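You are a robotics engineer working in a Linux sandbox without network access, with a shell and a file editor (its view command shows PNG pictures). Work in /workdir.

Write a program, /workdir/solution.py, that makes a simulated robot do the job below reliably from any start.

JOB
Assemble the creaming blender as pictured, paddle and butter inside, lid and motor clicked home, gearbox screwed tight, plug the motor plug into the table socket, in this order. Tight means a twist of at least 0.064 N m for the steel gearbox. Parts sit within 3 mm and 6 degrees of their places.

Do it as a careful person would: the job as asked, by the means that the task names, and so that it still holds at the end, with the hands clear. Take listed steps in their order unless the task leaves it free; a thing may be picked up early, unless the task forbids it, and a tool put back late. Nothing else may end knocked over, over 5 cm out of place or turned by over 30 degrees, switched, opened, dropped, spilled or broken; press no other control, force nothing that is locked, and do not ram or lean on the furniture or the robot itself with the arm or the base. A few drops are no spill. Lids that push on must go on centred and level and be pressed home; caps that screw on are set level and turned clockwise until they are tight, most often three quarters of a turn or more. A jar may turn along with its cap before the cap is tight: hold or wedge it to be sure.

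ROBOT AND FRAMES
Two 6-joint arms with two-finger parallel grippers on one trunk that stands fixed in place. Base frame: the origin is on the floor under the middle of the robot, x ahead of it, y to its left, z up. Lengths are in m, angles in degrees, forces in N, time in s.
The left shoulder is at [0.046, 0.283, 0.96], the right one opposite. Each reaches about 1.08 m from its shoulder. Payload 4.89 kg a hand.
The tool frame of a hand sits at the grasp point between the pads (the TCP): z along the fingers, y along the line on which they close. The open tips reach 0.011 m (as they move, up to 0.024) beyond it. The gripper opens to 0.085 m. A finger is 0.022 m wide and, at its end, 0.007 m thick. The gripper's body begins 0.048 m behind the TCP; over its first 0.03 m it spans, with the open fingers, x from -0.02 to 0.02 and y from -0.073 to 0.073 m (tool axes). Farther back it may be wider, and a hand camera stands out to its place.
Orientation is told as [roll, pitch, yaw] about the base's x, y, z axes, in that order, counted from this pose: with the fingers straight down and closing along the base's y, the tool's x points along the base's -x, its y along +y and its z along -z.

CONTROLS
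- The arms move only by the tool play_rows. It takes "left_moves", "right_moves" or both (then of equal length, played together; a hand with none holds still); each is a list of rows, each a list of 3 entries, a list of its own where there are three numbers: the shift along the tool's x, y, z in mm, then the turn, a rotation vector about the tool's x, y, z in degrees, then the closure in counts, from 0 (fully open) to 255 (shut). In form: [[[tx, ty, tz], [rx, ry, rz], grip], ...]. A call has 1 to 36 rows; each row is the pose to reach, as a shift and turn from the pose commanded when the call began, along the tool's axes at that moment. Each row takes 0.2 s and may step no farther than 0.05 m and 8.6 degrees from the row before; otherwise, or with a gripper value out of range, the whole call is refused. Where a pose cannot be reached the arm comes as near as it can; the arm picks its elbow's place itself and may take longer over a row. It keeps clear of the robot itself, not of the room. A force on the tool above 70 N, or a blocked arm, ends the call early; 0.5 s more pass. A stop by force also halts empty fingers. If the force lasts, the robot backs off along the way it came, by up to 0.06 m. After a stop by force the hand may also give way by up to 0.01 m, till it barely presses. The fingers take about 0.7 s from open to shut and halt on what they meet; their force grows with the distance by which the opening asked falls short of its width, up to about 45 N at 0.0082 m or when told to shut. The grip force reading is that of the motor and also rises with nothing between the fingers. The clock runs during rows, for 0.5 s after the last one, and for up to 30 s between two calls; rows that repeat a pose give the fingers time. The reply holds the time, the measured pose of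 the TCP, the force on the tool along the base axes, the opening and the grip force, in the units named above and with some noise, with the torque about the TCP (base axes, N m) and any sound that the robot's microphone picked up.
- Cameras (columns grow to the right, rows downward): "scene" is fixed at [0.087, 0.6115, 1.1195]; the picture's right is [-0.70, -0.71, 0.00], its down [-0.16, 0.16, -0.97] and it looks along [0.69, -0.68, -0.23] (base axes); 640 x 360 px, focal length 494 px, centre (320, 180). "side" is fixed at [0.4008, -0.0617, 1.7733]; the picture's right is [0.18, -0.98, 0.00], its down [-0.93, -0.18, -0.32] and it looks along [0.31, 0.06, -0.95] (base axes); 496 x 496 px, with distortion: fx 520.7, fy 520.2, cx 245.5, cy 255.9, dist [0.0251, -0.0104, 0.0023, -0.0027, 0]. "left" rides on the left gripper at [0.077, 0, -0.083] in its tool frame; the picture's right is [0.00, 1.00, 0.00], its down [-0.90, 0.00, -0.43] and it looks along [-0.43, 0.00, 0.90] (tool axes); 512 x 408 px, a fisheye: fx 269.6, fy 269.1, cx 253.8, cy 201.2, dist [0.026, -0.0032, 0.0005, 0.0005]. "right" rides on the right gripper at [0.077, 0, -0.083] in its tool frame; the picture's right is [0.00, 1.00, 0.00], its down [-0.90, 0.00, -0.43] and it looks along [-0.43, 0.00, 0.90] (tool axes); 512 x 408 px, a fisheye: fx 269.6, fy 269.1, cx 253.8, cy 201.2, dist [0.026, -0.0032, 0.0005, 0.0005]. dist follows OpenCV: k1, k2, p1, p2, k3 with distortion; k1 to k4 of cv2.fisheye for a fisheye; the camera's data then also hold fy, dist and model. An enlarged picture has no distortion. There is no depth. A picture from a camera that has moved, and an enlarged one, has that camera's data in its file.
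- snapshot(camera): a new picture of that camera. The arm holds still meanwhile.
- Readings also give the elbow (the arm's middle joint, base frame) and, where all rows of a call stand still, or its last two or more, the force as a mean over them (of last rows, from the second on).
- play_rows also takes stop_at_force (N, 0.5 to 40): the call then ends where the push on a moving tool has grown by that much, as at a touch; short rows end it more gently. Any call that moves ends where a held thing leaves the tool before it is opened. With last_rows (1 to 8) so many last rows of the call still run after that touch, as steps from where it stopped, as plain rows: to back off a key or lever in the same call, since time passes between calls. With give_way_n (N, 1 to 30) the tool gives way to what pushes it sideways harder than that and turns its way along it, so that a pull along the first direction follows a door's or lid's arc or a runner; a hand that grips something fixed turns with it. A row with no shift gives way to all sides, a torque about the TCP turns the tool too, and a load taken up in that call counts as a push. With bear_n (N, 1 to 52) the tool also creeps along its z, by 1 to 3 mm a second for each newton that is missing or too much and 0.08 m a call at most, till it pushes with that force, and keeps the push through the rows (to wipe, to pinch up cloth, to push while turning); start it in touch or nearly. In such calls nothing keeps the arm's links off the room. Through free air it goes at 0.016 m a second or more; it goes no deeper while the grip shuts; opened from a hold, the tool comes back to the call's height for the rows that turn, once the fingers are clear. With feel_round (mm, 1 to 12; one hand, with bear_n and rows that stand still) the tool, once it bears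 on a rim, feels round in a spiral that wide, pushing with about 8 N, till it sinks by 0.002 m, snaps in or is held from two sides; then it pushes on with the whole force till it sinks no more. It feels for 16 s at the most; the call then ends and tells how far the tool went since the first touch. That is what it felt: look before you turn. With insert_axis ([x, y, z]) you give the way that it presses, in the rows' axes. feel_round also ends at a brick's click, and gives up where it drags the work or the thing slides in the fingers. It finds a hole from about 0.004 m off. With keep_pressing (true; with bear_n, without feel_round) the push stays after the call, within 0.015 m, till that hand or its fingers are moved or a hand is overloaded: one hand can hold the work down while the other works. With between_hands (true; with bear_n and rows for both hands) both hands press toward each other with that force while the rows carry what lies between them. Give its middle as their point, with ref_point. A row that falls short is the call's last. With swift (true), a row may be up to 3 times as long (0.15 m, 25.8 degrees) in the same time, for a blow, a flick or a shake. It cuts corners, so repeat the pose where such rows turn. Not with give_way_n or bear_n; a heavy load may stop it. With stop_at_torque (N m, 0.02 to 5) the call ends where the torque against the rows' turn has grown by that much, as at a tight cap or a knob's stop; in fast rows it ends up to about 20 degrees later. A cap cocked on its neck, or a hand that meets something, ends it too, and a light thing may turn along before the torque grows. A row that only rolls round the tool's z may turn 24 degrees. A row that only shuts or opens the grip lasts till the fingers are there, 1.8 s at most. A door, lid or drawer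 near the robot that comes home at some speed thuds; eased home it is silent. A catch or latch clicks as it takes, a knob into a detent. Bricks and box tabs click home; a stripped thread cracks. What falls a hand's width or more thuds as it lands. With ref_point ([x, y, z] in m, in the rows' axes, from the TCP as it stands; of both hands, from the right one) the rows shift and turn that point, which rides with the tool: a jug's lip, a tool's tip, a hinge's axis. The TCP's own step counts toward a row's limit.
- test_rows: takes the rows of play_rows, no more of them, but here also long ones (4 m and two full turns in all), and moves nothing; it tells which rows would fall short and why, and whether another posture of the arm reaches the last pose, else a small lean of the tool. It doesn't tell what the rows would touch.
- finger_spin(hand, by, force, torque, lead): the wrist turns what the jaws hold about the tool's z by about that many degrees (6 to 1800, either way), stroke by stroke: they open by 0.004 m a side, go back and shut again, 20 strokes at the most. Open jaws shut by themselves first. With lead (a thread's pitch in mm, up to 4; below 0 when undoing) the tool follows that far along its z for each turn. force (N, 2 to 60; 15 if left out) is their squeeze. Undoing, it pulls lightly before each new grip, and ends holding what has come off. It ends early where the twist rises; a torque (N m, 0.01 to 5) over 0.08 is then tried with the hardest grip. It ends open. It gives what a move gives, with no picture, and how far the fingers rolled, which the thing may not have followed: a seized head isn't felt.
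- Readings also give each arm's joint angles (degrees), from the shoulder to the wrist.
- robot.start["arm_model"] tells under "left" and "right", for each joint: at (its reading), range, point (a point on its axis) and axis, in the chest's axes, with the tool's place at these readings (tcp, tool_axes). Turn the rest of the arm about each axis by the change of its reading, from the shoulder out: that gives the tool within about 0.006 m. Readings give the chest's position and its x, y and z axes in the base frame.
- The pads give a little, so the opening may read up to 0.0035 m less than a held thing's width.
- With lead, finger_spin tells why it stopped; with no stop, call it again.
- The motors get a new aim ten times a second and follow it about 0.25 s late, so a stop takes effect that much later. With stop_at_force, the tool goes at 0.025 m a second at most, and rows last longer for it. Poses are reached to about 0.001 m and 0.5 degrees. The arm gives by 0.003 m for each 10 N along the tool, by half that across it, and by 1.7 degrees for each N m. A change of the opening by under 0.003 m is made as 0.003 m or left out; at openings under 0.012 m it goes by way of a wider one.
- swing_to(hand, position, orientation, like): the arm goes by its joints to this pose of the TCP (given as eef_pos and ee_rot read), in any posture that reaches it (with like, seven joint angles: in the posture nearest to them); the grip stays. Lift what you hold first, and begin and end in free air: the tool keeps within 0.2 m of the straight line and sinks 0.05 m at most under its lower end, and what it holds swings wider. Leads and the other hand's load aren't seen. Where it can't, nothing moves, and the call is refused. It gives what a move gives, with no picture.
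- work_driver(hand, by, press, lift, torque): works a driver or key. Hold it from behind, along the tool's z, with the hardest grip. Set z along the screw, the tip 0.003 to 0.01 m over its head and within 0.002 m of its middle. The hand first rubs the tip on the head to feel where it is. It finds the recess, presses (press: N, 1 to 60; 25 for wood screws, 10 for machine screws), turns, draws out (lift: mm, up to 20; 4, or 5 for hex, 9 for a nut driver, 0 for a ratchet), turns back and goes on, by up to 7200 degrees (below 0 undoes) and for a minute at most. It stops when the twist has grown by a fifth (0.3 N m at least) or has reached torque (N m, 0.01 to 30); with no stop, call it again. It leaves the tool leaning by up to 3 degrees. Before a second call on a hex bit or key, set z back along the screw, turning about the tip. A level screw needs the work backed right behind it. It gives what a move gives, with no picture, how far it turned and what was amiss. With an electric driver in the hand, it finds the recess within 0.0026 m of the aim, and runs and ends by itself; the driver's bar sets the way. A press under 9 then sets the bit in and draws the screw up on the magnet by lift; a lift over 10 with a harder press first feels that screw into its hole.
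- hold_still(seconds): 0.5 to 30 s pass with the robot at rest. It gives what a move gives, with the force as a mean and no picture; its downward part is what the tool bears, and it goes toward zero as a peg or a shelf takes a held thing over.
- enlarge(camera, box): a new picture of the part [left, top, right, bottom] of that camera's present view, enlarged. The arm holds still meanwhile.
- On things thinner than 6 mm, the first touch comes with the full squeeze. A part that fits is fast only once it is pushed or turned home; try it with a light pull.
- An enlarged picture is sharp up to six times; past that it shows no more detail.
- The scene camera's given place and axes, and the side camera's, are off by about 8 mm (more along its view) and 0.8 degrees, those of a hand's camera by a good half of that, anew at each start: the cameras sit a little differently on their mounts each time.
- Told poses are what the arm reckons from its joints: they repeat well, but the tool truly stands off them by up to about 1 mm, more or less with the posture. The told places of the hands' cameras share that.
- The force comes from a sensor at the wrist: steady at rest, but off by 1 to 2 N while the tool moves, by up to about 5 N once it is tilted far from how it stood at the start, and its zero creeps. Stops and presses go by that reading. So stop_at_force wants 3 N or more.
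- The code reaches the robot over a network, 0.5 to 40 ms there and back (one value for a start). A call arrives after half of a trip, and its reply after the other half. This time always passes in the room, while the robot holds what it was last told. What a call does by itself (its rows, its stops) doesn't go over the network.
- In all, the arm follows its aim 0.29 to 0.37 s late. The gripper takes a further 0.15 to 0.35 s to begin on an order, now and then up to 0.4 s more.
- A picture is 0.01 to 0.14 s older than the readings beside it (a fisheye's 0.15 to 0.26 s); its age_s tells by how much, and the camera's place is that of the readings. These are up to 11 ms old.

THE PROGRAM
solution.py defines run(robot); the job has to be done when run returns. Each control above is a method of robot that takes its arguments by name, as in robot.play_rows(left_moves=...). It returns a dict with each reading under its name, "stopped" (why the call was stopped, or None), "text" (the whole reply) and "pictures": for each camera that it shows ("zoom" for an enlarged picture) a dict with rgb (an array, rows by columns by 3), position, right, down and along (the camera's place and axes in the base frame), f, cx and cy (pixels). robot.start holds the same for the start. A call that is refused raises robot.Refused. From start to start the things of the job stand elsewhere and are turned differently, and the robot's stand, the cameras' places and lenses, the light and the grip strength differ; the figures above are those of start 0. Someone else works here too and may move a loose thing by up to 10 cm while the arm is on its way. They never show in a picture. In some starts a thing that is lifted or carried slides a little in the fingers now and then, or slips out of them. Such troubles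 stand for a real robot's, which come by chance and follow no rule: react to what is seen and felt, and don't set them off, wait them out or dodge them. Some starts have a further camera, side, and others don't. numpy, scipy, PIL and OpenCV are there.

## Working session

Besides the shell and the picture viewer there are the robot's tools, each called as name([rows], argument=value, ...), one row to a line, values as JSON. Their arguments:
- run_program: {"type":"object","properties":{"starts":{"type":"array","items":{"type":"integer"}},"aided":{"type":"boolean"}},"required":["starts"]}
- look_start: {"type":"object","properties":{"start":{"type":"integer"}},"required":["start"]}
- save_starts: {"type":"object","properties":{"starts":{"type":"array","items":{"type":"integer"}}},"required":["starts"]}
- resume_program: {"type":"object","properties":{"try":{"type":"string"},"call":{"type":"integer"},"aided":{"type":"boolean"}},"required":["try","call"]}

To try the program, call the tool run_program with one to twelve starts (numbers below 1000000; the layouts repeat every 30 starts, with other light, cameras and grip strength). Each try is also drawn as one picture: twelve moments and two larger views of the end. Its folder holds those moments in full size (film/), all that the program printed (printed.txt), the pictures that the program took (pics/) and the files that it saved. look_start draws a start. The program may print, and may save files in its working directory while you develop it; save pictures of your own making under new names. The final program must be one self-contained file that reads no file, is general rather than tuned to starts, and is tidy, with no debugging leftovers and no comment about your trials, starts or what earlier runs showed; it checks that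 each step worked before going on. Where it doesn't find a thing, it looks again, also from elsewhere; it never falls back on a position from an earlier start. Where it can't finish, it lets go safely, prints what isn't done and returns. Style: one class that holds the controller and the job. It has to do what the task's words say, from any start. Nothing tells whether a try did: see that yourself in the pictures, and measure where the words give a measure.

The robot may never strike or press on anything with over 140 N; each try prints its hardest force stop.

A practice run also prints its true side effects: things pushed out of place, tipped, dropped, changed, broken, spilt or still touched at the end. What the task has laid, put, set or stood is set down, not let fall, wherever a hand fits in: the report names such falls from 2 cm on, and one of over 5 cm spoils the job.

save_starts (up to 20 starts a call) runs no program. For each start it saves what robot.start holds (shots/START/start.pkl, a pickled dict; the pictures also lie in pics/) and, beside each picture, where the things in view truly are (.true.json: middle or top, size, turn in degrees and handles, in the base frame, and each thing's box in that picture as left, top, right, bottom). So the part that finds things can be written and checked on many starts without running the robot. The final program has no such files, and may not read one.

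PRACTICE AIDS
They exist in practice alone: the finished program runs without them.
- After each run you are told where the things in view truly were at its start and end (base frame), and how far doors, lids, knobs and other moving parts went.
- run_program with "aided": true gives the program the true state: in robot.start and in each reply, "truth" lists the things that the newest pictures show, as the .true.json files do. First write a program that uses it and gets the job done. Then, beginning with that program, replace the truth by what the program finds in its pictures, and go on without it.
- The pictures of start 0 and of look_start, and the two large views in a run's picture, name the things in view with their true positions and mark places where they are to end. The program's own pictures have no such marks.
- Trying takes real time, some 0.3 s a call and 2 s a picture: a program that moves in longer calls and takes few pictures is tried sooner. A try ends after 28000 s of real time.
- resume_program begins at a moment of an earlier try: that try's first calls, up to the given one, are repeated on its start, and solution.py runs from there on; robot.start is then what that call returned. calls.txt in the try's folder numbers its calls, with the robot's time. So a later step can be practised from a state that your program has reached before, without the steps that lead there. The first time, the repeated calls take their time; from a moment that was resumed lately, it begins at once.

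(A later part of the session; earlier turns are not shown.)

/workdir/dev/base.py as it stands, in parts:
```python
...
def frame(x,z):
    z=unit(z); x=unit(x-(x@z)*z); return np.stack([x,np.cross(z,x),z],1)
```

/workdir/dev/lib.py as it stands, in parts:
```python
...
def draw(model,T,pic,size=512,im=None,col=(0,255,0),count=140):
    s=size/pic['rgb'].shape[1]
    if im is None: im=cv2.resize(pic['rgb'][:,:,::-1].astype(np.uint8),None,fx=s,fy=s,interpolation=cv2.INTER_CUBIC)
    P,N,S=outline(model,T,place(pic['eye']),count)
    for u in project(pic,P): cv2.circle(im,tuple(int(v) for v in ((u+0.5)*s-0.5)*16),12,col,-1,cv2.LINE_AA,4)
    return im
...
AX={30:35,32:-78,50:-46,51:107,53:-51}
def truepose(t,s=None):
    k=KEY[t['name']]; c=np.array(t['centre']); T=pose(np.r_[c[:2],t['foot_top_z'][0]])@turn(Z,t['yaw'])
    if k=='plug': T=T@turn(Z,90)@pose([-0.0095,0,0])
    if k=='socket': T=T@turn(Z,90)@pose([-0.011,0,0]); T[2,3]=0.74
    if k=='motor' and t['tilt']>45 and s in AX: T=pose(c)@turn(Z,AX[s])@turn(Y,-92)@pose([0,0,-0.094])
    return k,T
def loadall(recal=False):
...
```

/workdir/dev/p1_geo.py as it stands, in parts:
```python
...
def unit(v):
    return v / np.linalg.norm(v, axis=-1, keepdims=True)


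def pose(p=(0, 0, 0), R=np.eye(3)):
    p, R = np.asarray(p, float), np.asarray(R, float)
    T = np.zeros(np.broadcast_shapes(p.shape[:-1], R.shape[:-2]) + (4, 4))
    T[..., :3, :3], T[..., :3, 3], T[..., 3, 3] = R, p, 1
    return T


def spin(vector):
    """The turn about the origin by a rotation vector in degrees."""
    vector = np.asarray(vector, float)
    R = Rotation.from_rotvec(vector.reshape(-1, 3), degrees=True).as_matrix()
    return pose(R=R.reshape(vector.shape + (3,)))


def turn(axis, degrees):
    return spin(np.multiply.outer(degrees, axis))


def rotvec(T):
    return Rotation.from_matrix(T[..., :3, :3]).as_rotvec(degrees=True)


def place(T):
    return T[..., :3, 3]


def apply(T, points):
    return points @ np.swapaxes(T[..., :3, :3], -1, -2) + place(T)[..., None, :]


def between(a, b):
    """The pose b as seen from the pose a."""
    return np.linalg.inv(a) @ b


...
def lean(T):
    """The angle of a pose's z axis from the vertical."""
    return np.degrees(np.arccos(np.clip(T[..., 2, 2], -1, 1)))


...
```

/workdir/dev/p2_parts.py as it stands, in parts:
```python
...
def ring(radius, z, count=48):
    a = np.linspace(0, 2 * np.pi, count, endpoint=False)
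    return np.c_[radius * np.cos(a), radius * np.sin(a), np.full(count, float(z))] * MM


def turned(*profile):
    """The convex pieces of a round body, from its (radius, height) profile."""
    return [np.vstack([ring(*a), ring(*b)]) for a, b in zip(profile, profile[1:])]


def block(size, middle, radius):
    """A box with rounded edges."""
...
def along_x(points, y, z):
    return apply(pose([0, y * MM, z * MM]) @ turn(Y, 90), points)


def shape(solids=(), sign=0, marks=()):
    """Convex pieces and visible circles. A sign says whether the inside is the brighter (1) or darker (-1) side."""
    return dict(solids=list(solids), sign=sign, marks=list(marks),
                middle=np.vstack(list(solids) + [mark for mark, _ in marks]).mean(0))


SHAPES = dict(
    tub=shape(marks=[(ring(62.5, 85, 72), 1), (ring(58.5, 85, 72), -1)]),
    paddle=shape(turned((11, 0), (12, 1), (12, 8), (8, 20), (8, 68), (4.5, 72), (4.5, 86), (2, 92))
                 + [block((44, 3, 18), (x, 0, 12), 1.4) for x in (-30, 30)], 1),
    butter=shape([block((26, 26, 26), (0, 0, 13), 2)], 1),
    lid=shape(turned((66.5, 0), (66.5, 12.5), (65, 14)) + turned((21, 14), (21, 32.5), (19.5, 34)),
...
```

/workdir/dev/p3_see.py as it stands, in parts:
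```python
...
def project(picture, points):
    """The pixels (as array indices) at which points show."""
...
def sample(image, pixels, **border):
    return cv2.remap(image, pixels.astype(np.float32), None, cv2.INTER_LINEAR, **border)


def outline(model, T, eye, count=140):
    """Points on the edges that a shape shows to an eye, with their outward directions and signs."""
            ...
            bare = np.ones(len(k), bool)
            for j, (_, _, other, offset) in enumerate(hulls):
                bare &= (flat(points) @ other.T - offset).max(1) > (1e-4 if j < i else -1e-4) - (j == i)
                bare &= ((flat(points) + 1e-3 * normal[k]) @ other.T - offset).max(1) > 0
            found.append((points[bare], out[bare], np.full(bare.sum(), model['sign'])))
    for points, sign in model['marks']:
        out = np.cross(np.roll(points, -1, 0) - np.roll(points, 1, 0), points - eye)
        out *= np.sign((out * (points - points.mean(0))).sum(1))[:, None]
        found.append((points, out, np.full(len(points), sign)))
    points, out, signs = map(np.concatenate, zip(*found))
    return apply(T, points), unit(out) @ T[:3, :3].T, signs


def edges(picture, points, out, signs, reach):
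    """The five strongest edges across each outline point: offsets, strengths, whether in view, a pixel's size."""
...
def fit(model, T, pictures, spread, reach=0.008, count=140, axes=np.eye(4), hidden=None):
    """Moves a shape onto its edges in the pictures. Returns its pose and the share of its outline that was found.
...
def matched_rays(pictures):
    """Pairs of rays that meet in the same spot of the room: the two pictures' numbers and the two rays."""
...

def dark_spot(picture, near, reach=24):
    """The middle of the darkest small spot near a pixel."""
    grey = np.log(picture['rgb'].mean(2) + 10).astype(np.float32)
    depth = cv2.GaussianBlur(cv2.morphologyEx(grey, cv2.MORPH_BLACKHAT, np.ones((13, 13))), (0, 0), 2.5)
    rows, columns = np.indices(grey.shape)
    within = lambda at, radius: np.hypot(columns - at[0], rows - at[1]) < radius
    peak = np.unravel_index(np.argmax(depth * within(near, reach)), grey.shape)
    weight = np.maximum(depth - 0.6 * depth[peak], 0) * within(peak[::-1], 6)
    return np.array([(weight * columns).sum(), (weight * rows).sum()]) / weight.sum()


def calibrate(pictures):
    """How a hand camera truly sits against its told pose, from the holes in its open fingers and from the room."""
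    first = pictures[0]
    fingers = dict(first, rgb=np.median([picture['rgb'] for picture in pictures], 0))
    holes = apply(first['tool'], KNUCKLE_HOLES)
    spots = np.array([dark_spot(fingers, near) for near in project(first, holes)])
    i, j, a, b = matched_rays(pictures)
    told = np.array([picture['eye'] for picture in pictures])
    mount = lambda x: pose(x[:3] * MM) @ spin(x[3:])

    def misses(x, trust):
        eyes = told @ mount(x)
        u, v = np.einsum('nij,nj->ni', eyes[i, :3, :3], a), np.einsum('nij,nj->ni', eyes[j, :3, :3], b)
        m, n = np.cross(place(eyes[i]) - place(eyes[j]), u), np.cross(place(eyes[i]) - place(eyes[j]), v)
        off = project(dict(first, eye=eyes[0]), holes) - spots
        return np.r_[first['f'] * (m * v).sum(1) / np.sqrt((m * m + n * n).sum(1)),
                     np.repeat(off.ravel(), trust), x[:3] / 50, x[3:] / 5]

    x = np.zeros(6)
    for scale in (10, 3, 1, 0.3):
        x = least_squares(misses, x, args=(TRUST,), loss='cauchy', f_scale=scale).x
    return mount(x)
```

View /tmp/a.png

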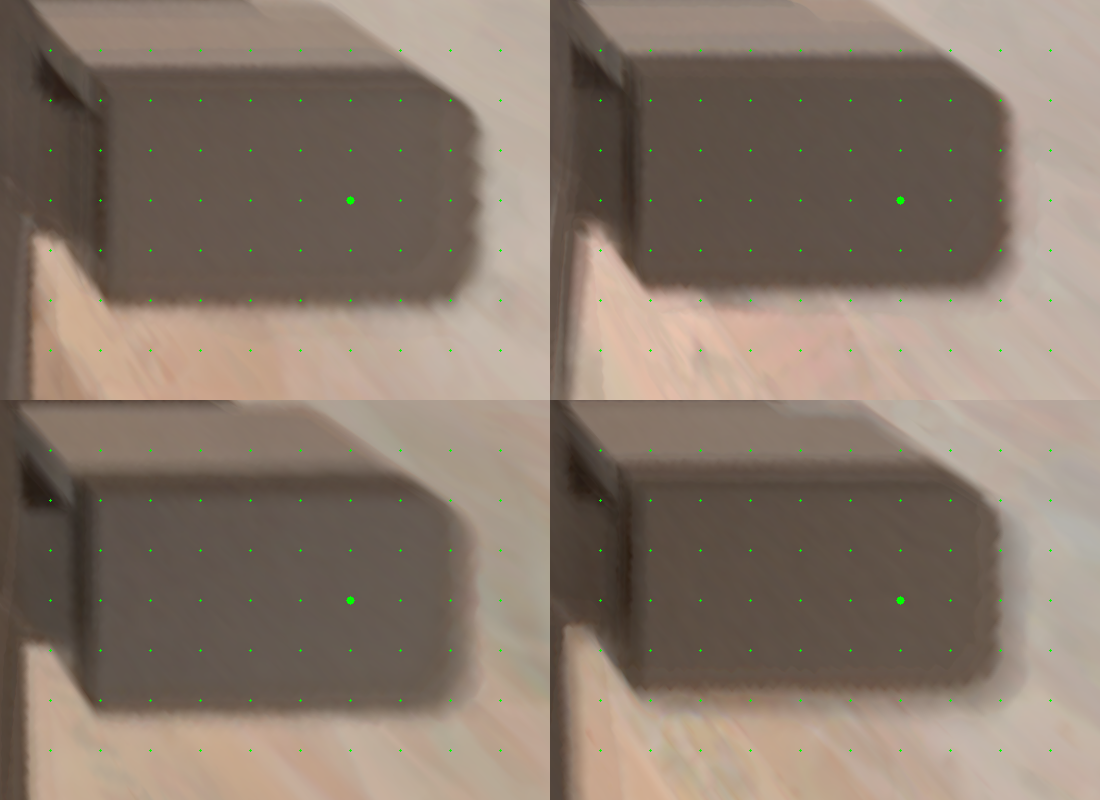

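```bash
cd /workdir/dev; python3 - <<'E'
s=open('p3_see.py').read()
i=s.index('def dark_spot(')
s=s[:i]+'''def calibrate(pictures):
    """How a hand camera truly sits against its told pose: the room gives its turn, its open fingers its place."""
    first = pictures[0]
    i, j, a, b = matched_rays(pictures)
    told = np.array([picture['eye'] for picture in pictures])

    def misses(mount):
        eyes = told @ mount
        u, v = np.einsum('nij,nj->ni', eyes[i, :3, :3], a), np.einsum('nij,nj->ni', eyes[j, :3, :3], b)
        m, n = np.cross(place(eyes[i]) - place(eyes[j]), u), np.cross(place(eyes[i]) - place(eyes[j]), v)
        return first['f'] * (m * v).sum(1) / np.sqrt((m * m + n * n).sum(1))

    def solve(mount, unknowns):
        x = np.zeros(unknowns)
        for scale in (3, 1, 0.3):
            x = least_squares(lambda x: np.r_[misses(mount(x)), x / 20], x, loss='cauchy', f_scale=scale).x
        return mount(x)

    rough = solve(lambda x: pose(x[:3] * MM) @ spin(x[3:]), 6)
    fingers = dict(first, eye=first['eye'] @ rough, rgb=np.median([picture['rgb'] for picture in pictures], 0))
    pads, quality = fit(SHAPES['pads'], first['tool'], [fingers], (3, 3, 3, 0, 0, 0), 0.004)
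    if quality < 0.4:
        return rough
    true, seen = place(between(first['eye'], first['tool'])), place(between(fingers['eye'], pads))
    return solve(lambda x: pose(true) @ spin(x) @ pose(-seen), 3)
'''
open('p3_see.py','w').write(s)
s=open('p2_parts.py').read()
s=s[:s.index('\nKNUCKLE')]
s=s.replace("SHAPES = dict(\n","SHAPES = dict(\n    pads=shape([np.vstack([block((22, 0, 0), (0, y, -26.5), 0), *(apply(pose(np.multiply([x, y + d, 7], MM)) @ turn(X, 90), ring(4, 0, 16)) for x in (-7, 7) for d in (-0.6, 0.6))]) for y in (-43.15, 43.15)], -1),\n")
open('p2_parts.py','w').write(s)
E
cat > t3.py <<'E'
from lib import *
D=loadall(True); rows=[]
for s,d in D.items():
  for h in('left','right'):
    P=[p for p in d['survey'] if p['hand']==h]; f=dict(P[0],rgb=np.median([p['rgb'] for p in P],0))
    T,q=fit(SHAPES['pads'],f['tool'],[f],(3,3,3,0,0,0),0.004)
    m=d['mount'][h]; x=d['cal'][h]; A=between(f['tool'],f['eye'])[:3,:3]; E=[]
    for t,a,z in d['close']:
        k,T0=truepose(t,s)
        if k in('tub','lid','gearbox','butter'): E.append(place(fit(SHAPES[k],T0,P,(4,4,4,0,0,5),count=60)[0])-place(T0))
    print(s,h,round(q,2),place(between(f['tool'],T))*1e3,'pads-sift',A@(place(m)-x[:3])*1e3,rotvec(m)-np.degrees(x[3:]),'err',np.mean(E,0)*1e3,np.std(E,0)*1e3)
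    f['rgb']=255*(f['rgb']/255)**.6
    if h=='left' and s in(30,): rows.append(draw(SHAPES['pads'],T,f,1536)[690:1100])
cv2.imwrite('/tmp/a.png',np.vstack(rows))
E
python3 t3.py
```

```text
30 left 0.78 [ 0.01 -0.01 -0.  ] pads-sift [-1.63  0.4   0.94] [ 0.08 -0.04  0.  ] err [ 0.2  -0.13 -0.17] [0.49 0.51 1.23]
30 right 0.79 [ 0.    0.03 -0.01] pads-sift [-0.63 -0.9   0.84] [-0.01  0.11 -0.04] err [ 0.08 -0.11 -0.3 ] [0.4  1.54 1.65]
32 left 0.8 [ 0.    0.   -0.01] pads-sift [-2.1   0.1   0.57] [ 0.11 -0.03  0.03] err [-0.81 -0.51  0.58] [0.41 0.57 0.72]
32 right 0.78 [-0.02  0.   -0.01] pads-sift [-0.69  0.11  0.38] [ 0.05  0.01 -0.04] err [-0.53 -0.83 -3.21] [0.21 0.79 0.82]
34 left 0.78 [0.   0.01 0.  ] pads-sift [-1.3 -0.7 -1. ] [ 0.16  0.06 -0.06] err [ 0.61  0.88 -1.72] [0.4  0.13 1.74]
34 right 0.74 [ 0.01  0.02 -0.  ] pads-sift [-0.94 -0.7   0.49] [ 0.03  0.06 -0.03] err [-1.37  0.05 -0.51] [0.52 0.91 0.78]
50 left 0.82 [-0.02  0.03 -0.01] pads-sift [-1.3  -1.7  -0.69] [ 0.11  0.16 -0.04] err [ 0.1   1.6  -0.86] [0.41 0.4  1.08]
50 right 0.78 [-0. -0. -0.] pads-sift [0.39 0.11 0.97] [-0.05  0.01  0.04] err [0.33 1.1  0.65] [0.37 1.49 1.58]
51 left 0.79 [-0.01 -0.02  0.01] pads-sift [-0.33 -0.15 -1.5 ] [ 0.07  0.01 -0.02] err [ 0.32 -0.32 -0.56] [0.51 0.3  0.98]
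51 right 0.75 [0.02 0.04 0.  ] pads-sift [-2.04 -1.2   1.23] [ 0.15  0.15 -0.06] err [-0.97  1.07 -2.05] [1.22 1.53 1.35]
53 left 0.79 [ 0.02 -0.    0.  ] pads-sift [-1.53 -0.39 -0.37] [0.12 0.01 0.02] err [-0.53  0.07 -0.42] [0.69 0.55 0.89]
53 right 0.81 [0. 0. 0.] pads-sift [ 0.01 -0.03  0.47] [-0.03  0.02 -0.03] err [ 0.99  0.23 -1.82] [0.17 0.95 0.8 ]
```

```bash
cd /workdir/dev; sed -i 's/(-43.15, 43.15)/(-43.45, 43.45)/' p2_parts.py; cat > t4.py <<'E'
from lib import *
import sys
D=loadall(len(sys.argv)>1); ims=[]
xs=np.arange(-10,205,0.2); ys=np.arange(-35,35,0.2); A,B=np.meshgrid(xs,ys)
for s,d in D.items():
    for t,a,z in d['close']:
        k,T0=truepose(t,s)
        if k!='motor' or s not in AX: continue
        T,q=fit(SHAPES[k],T0,d['survey'],(10,10,3,3,3,20),0.03,60)
        T,q=fit(SHAPES[k],T,[z],(3,3,.5,.3,.3,3),0.004)
        side=unit(np.cross(T[:3,2],place(z['eye'])-place(T))); up=np.cross(side,T[:3,2]); dist=abs((place(z['eye'])-place(T))@up)
        P=place(T)+(A[...,None]*T[:3,2]+B[...,None]*side)*MM
        im=sample(z['rgb'],project(z,P))[:,:,::-1].copy()
        for u in range(-10,205,10):
            for v in range(-30,35,10): cv2.circle(im,((u+10)*5,(v+35)*5),1+(u%50==0)*1,(0,255,0),-1)
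        e=between(T,z['eye']); print(s,q,lean(T),place(T),place(e)*1e3); ims.append(im)
cv2.imwrite('/tmp/a.png',np.vstack(ims[:4]))
E
python3 t4.py 1
```

```text
30 0.5098354489621699 91.83479062082431 [ 0.7  -0.08  0.77] [262.84  20.61 162.88]
32 0.5315277581704394 92.59494602807123 [0.75 0.15 0.77] [259.45 -76.1  114.23]
50 0.5246156669337765 91.8814678027093 [0.9  0.18 0.77] [268.71 -29.89 160.84]
51 0.5385125993093589 92.73076813716186 [ 0.76 -0.02  0.77] [256.56  75.27 101.94]
53 0.4968918510803164 89.6696658408789 [ 1.   -0.06  0.77] [234.55 -52.51 217.6 ]
```

View /tmp/a.png

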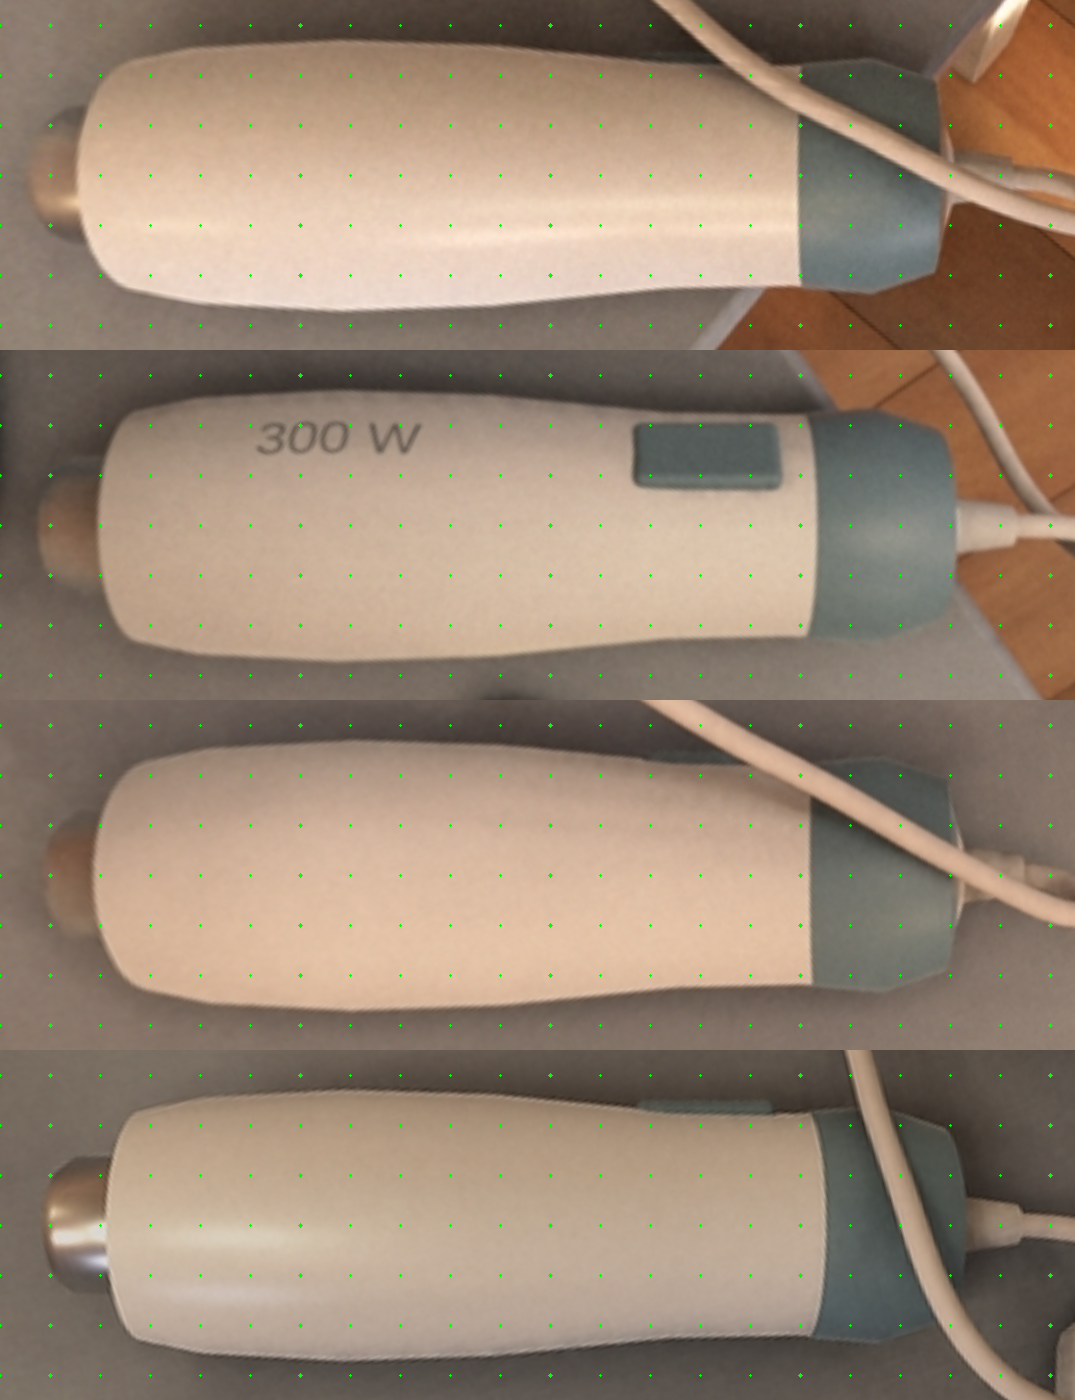

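```bash
cd /workdir/dev; python3 - <<'E'
s=open('p3_see.py').read()
s=s.replace('''        found.append((points, out, np.full(len(points), sign)))
''','''        found.append((points, out, np.full(len(points), sign)))
    for points in model['bands']:
        out = np.cross(np.roll(points, -1, 0) - np.roll(points, 1, 0), points - eye)
        near = (unit(points - points.mean(0)) * unit(eye - points)).sum(1) > 0.3
        found.append((points[near], out[near], np.zeros(near.sum())))
''')
open('p3_see.py','w').write(s)
s=open('p2_parts.py').read()
s=s.replace('''def shape(solids=(), sign=0, marks=()):
    """Convex pieces and visible circles. A sign says whether the inside is the brighter (1) or darker (-1) side."""
    return dict(solids=list(solids), sign=sign, marks=list(marks),''','''def shape(solids=(), sign=0, marks=(), bands=()):
    """Convex pieces, circles on a face and circles round a side. A sign tells a bright (1) from a dark (-1) inside."""
    return dict(solids=list(solids), sign=sign, marks=list(marks), bands=list(bands),''')
open('p2_parts.py','w').write(s)
E
cat > tune.py <<'E'
from lib import *
import re,sys
def tune(expr,cases,rounds=4,pr=0.6,verbose=True):
    """expr with «number» parameters; cases: list of [T, pictures, spread, axes, hidden]"""
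    vals=np.array([float(v) for v in re.findall(r'<([-\d.]+)>',expr)])
    def text(v,f='%.4f'):
        it=iter(v); return re.sub(r'<[-\d.]+>',lambda m:f%next(it),expr)
    build=lambda v:eval(text(v),globals())
    for r in range(rounds):
        M=build(vals); Ms=[build(vals+0.3*np.eye(len(vals))[k]) for k in range(len(vals))]; H=np.eye(len(vals))/pr**2; g=np.zeros(len(vals)); Q=[]; RM=[]
        for c in cases:
            T,pics,sp=c[:3]; ax=c[3] if len(c)>3 else np.eye(4); hid=c[4] if len(c)>4 else None
            T,q=fit(M,T,pics,sp,0.004 if r else 0.008,axes=ax,hidden=hid); Q.append(q)
            if r==0: c[0]=T
            J,O,W=[],[],[]
            for p in pics:
                e=place(p['eye']); P,N,S=outline(M,T,e,200); o,w,ok,px=edges(p,P,N,S,0.002); blur=np.maximum(0.8*px,0.0005 if r<2 else 0.0003)
                if hid: ok&=~hid(p,P)
                w=w*np.exp(-.5*(o/blur[:,None])**2); o=o[np.arange(len(o)),w.argmax(1)]; w=w.max(1)*ok; u=unit(P-e); cols=[]
                for m in Ms:
                    P2,N2,_=outline(m,T,e,500); k=cKDTree(np.c_[unit(P2-e),N2*0.01]).query(np.c_[u,N*0.01])[1]
                    P1,N1,_=outline(M,T,e,500) if not cols else (P1,N1,0); k1=cKDTree(np.c_[unit(P1-e),N1*0.01]).query(np.c_[u,N*0.01])[1]
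                    cols.append(np.clip((((P2[k]-P)*N2[k]).sum(1)-((P1[k1]-P)*N1[k1]).sum(1))*1e3/0.3,-1.2,1.2))
                A=ax[:3,:3]; J.append(np.c_[np.array(cols).T,N@A,np.cross(P-P.mean(0),N)@A*1e3*np.pi/180]); O.append(o*1e3); W.append(w/(blur*1e3)**2/10)
                RM+=list(o[w>0.4]*1e3)
            J,O,W=np.vstack(J),np.concatenate(O),np.concatenate(W); n=len(vals); A=(J.T*W)@J; b=(J.T*W)@O
            A[n:,n:]+=np.diag(1/np.maximum(np.array(sp,float),1e-3)**2); K=A[:n,n:]@np.linalg.inv(A[n:,n:]); H+=A[:n,:n]-K@A[n:,:n]; g+=b[:n]-K@b[n:]
        vals=vals+np.linalg.solve(H,g)
        if verbose: print(r,'q',np.mean(Q).round(3),'rms',np.std(RM).round(3),flush=True)
    print(text(vals,'%.2f')); return build(vals)
E
cat > t5.py <<'E'
from tune import *
D=loadall()
EX=dict(
tub="shape(marks=[(ring(<62.5>, 85, 72), 1), (ring(<58.5>, 85, 72), -1)])",
lid="shape(turned((<66.5>, 0), (66.5, <12.5>), (<65>, 14)) + turned((<21>, 14), (21, 32.5), (19.5, 34)), marks=[(ring(<5.5>, 34, 32), -1), (ring(<19.5>, 34), 0)])",
gearbox="shape(turned((<25.5>, 0), (26.5, <1>), (<26.5>, 14), (<25>, <45>), (24, 46)), marks=[(ring(<24>, 46), 0), (ring(<16.5>, 46), 0), (ring(<14.5>, <44>), 0)])",
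butter="shape([block((<26>, <26>, <26>), (0, 0, 13), <2>)], 1)",
motor="shape(turned((<12>,0),(<14>,2),(14,15))+turned((<22.5>,15),(<25.3>,<27>),(<27>,<55>),(<26>,<87>),(<22.6>,<120>),(<22.3>,149),(<23.5>,<162>),(<19.5>,<175>))+turned((<5.5>,175),(<3.7>,<188>)),bands=[ring(22.3,<149>),ring(22.5,15)])",
plug="shape([block((<33>, <35>, 18), (0, 0, 9), <4>), along_x(turned((<4>, <-29>), (<6>, -16))[0], 0, 9)]+[along_x(p, y*<9.5>, 9) for y in (-1, 1) for p in turned((2.2, 16), (<2>, <34>), (1, <35>))])",
paddle="shape(turned((<11>, 0), (<12>, 1), (12, <8>), (<8>, <20>), (<8>, <68>), (<4.5>, <72>), (<4.5>, <86>), (<2>, 92))+[apply(pose([0,0,<12>*MM])@turn(X,s*<0>*3),block((<44>, <4>, <18>), (s*30, s*<0>, 0), 1.4)) for s in (-1, 1)], 1)",
)
ims=[]
for k in sys.argv[1:]:
    cases=[]
    for s,d in D.items():
        for t,a,z in d['close']:
            kk,T0=truepose(t,s)
            if kk!=k or (k=='motor' and s not in AX): continue
            sp=(3,3,1,0,0,5) if k!='motor' else (10,10,2,2,2,10)
            if k=='motor': T0,q=fit(SHAPES[k],T0,d['survey'],(10,10,3,3,3,20),0.03,60); T0=T0@pose([0,0,.003])
            cases.append([T0,[z]+([p for p in d['survey'] if p['hand']==z['hand']][::2] if k in('paddle','motor') else []),sp])
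    print(k); M=tune(EX[k],cases,4 if k not in('paddle',) else 7,1.5)
    for c in cases[:2]: ims.append(draw(M,fit(M,*c,0.004)[0],c[1][0],480,count=200))
while len(ims)%4: ims.append(ims[0]*0)
cv2.imwrite('/tmp/a.png',np.vstack([np.hstack(ims[i:i+4]) for i in range(0,len(ims),4)]))
E
time python3 t5.py tub lid gearbox motor plug paddle
```

```text
tub
0 q 0.653 rms 0.203
1 q 0.798 rms 0.084
2 q 0.801 rms 0.071
3 q 0.801 rms 0.069
shape(marks=[(ring(62.33, 85, 72), 1), (ring(58.69, 85, 72), -1)])
lid
0 q 0.535 rms 0.154
1 q 0.582 rms 0.144
2 q 0.592 rms 0.108
3 q 0.595 rms 0.119
shape(turned((66.37, 0), (66.5, 11.32), (64.30, 14)) + turned((21.00, 14), (21, 32.5), (19.5, 34)), marks=[(ring(5.49, 34, 32), -1), (ring(19.64, 34), 0)])
gearbox
0 q 0.709 rms 0.154
1 q 0.737 rms 0.133
2 q 0.745 rms 0.103
3 q 0.748 rms 0.098
shape(turned((25.50, 0), (26.5, 0.91), (26.84, 14), (25.10, 44.06), (24, 46)), marks=[(ring(24.04, 46), 0), (ring(16.47, 46), 0), (ring(14.49, 43.82), 0)])
motor
0 q 0.663 rms 0.58
1 q 0.714 rms 0.531
2 q 0.725 rms 0.511
3 q 0.725 rms 0.511
shape(turned((12.18,0),(13.65,2),(14,15))+turned((22.79,15),(25.66,26.76),(27.20,55.15),(26.13,86.63),(22.55,120.53),(22.32,149),(23.66,161.05),(18.78,173.80))+turned((5.99,175),(4.01,188.66)),bands=[ring(22.3,147.30),ring(22.5,15)])
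plug
0 q 0.683 rms 0.185
1 q 0.761 rms 0.113
2 q 0.769 rms 0.103
3 q 0.77 rms 0.1
shape([block((33.65, 35.64, 18), (0, 0, 9), 5.08), along_x(turned((4.01, -28.56), (5.96, -16))[0], 0, 9)]+[along_x(p, y*9.37, 9) for y in (-1, 1) for p in turned((2.2, 16), (1.94, 34.18), (1, 35.18))])
paddle
0 q 0.532 rms 0.581
1 q 0.554 rms 0.571
2 q 0.557 rms 0.568
3 q 0.559 rms 0.569
4 q 0.56 rms 0.573
5 q 0.561 rms 0.573
6 q 0.562 rms 0.57
shape(turned((10.81, 0), (11.69, 1), (12, 5.29), (8.09, 17.72), (7.99, 67.11), (4.32, 71.41), (4.54, 87.19), (2.57, 92))+[apply(pose([0,0,10.95*MM])@turn(X,s*0.04*3),block((42.97, 4.16, 17.90), (s*30, s*-0.00, 0), 1.4)) for s in (-1, 1)], 1)
real	0m51.817s
user	0m55.264s
sys	0m0.680s
```

View /tmp/a.png

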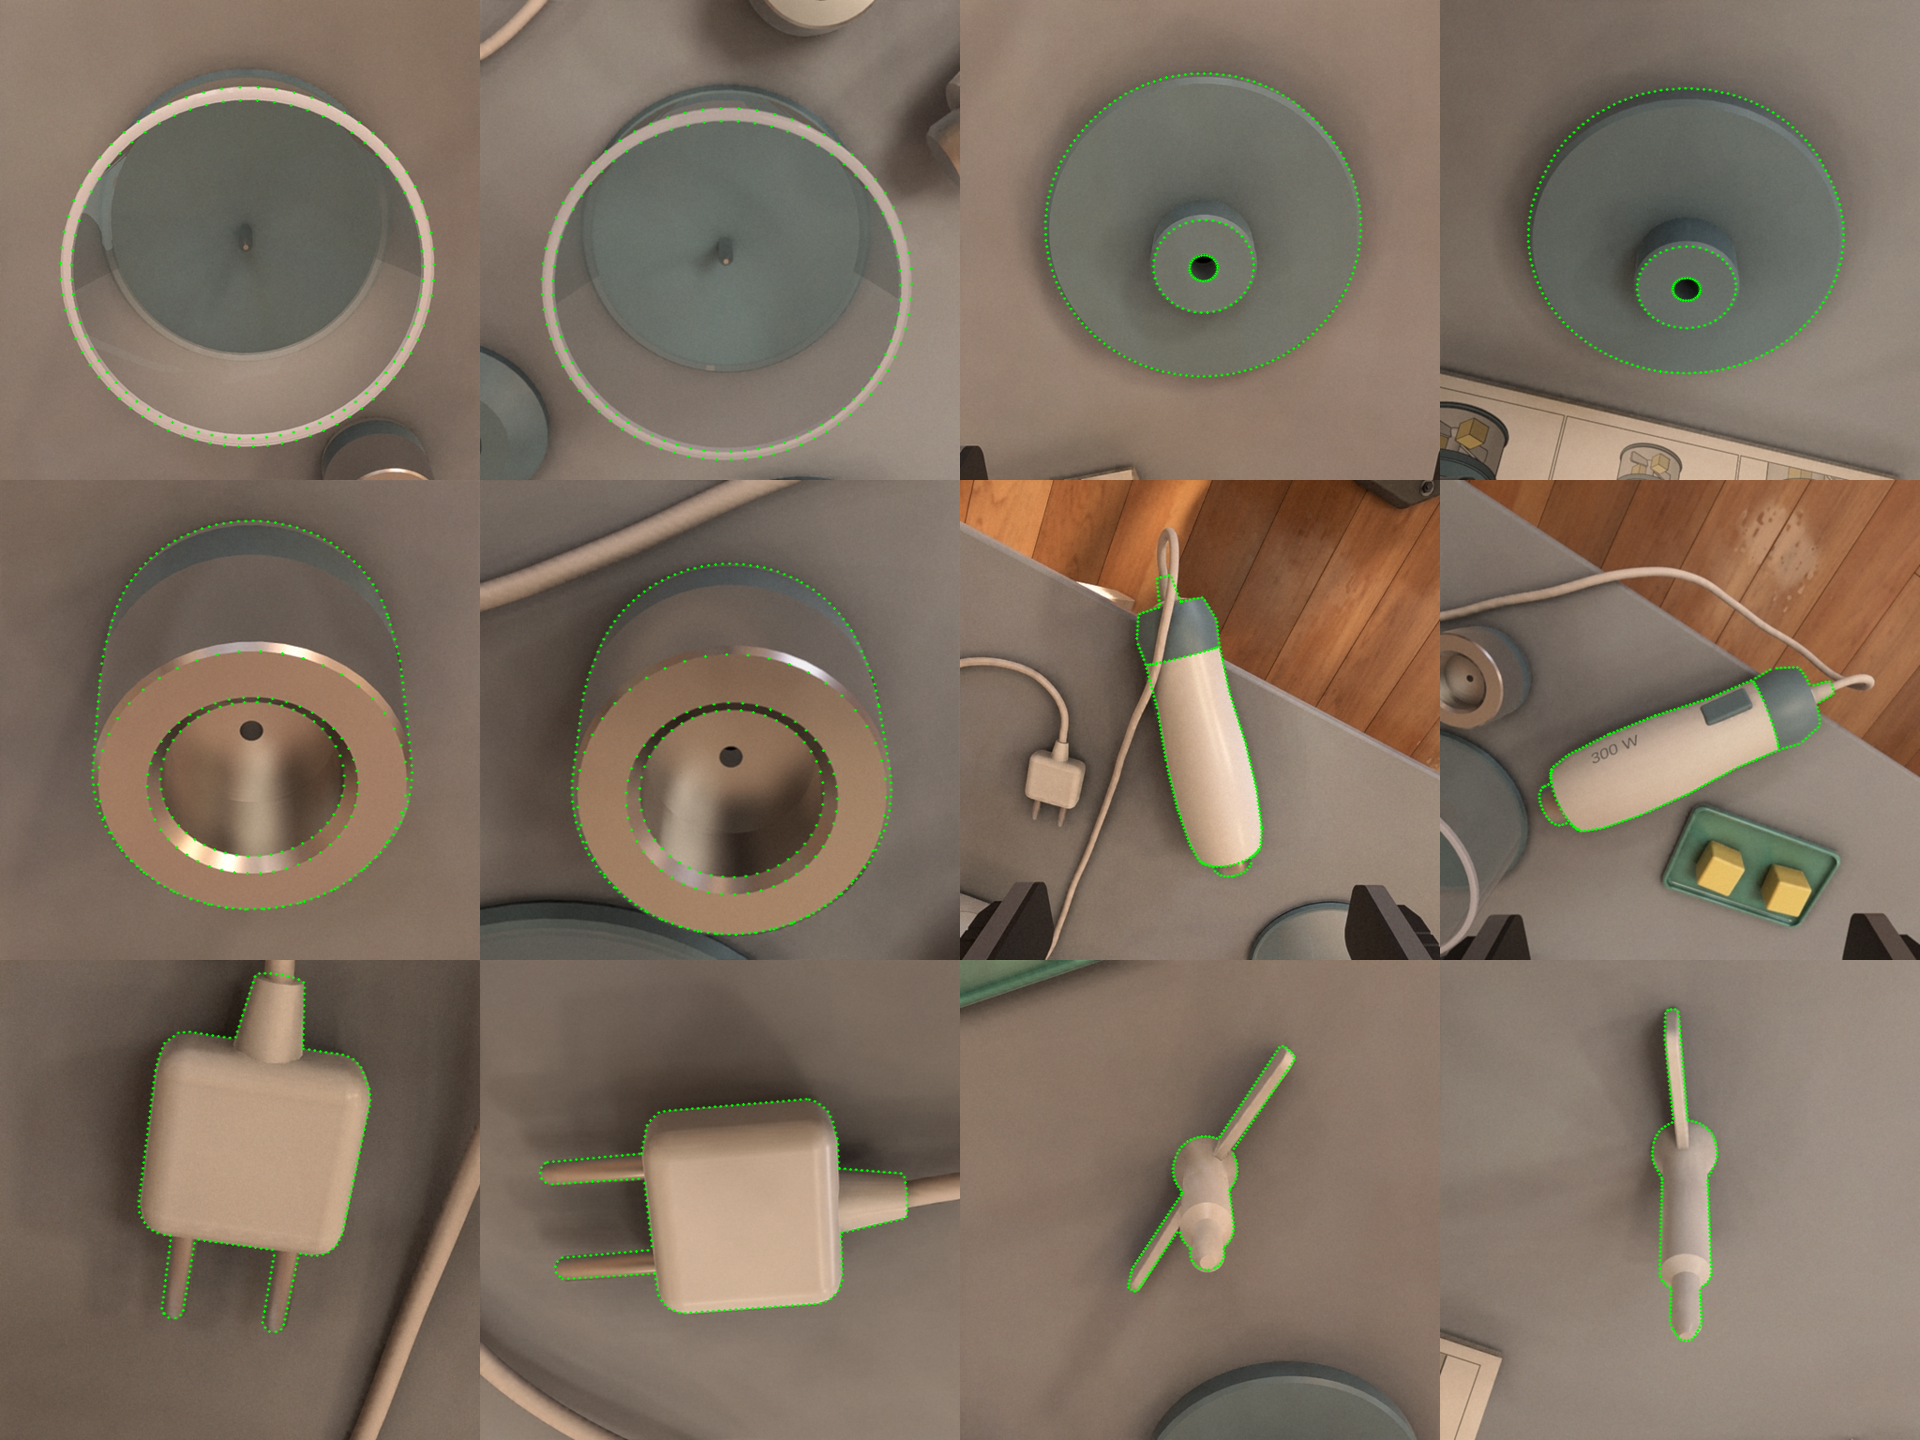

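```bash
cd /workdir/dev; python3 - <<'E'
s=open('p2_parts.py').read()
i=s.index('SHAPES = dict(')
s=s[:i]+'''def pad(y):
    """The dark face of an open finger, in the tool's frame."""
    corners = [apply(pose(np.multiply([x, y + side, 7], MM)) @ turn(X, 90), ring(4, 0, 16))
               for x in (-7, 7) for side in (-0.6, 0.6)]
    return np.vstack(corners + [block((22, 0, 0), (0, y, -26.5), 0)])


SHAPES = dict(
    pads=shape([pad(-43.45), pad(43.45)], -1),
    tub=shape(marks=[(ring(62.3, 85, 72), 1), (ring(58.7, 85, 72), -1)]),
    paddle=shape(turned((11, 0), (12, 1), (12, 5), (8, 18), (8, 67), (4.5, 71), (4.5, 87.5), (2.5, 92))
                 + [block((44, 4, 18), (x, 0, 11), 1.4) for x in (-30, 30)], 1),
    butter=shape([block((26, 26, 26), (0, 0, 13), 2)], 1),
    lid=shape(turned((66.4, 0), (66.5, 11.5), (64.3, 14)) + turned((21, 14), (21, 32.5), (19.6, 34)),
              marks=[(ring(5.5, 34, 32), -1), (ring(19.6, 34), 0)]),
    gearbox=shape(turned((25.5, 0), (26.5, 1), (26.7, 14), (25.1, 44), (24, 46)),
                  marks=[(ring(24, 46), 0), (ring(16.5, 46), 0), (ring(14.5, 44), 0)]),
    motor=shape(turned((12, 0), (13.8, 2), (13.8, 15)) + turned((6, 174), (4, 188))
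                + turned((22.6, 15), (25.5, 27), (27, 55), (26, 87), (22.4, 120.5), (22.2, 147), (23.5, 161), (19, 174)),
                bands=[ring(22.2, 147.3), ring(22.6, 15)]),
    plug=shape([block((34, 36, 18), (0, 0, 9), 5), along_x(turned((4, -29), (6, -17))[0], 0, 9)]
               + [along_x(pin, y, 9) for y in (-9.5, 9.5) for pin in turned((2, 17), (2, 35), (1, 36))]),
    socket=shape([block((12, 84, 84), (6, 0, 44), 3), block((42, 88, 86), (33, 0, 43), 3)], 1,
                 [(along_x(ring(2.8, 0, 20), y, 44), -1) for y in (-9.5, 9.5)]),
)
'''
open('p2_parts.py','w').write(s)
E
cat > t6.py <<'E'
from tune import *
D=loadall(); ims=[]; cases=[]
EX="shape([block((<10>, <84>, <84>), (5, 0, 44), <3>), block((<50>, <88>, <86>), (<36>, 0, 43), <3>)], 1, [(along_x(ring(<2.6>, <0>, 20), y*<9.5>, <44>), -1) for y in (-1, 1)]+[(along_x(ring(<23>,0),0,44),1),(along_x(ring(<23.8>,0),0,44),-1)])"
for s,d in D.items():
    for t,a,z in d['close']:
        k,T0=truepose(t,s)
        if k=='socket': cases.append([T0,[z]+[p for p in d['survey'] if p['hand']=='right'],(1,1,1,0,0,1)])
M=tune(EX,cases,8,4)
for c in cases[:2]:
    T,q=fit(M,*c,0.004); ims.append(draw(M,T,c[1][0],640,count=200)); 
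p=cases[0][1][3]; T,q=fit(M,*cases[0],0.004); u=project(p,place(T)[None])[0]*4; im=draw(M,T,p,2048); im=cv2.getRectSubPix(im,(640,640),(float(u[0]),float(u[1]))); ims.append(im)
cv2.imwrite('/tmp/a.png',np.hstack(ims))
E
python3 t6.py
```

```text
0 q 0.4 rms 0.637
1 q 0.476 rms 0.566
2 q 0.522 rms 0.508
3 q 0.548 rms 0.484
4 q 0.551 rms 0.475
5 q 0.551 rms 0.473
6 q 0.551 rms 0.475
7 q 0.552 rms 0.474
shape([block((9.37, 84.06, 84.30), (5, 0, 44), 3.35), block((50.87, 92.45, 86.09), (35.56, 0, 43), 4.85)], 1, [(along_x(ring(2.68, -0.20, 20), y*9.47, 44.25), -1) for y in (-1, 1)]+[(along_x(ring(24.18,0),0,44),1),(along_x(ring(25.28,0),0,44),-1)])
```

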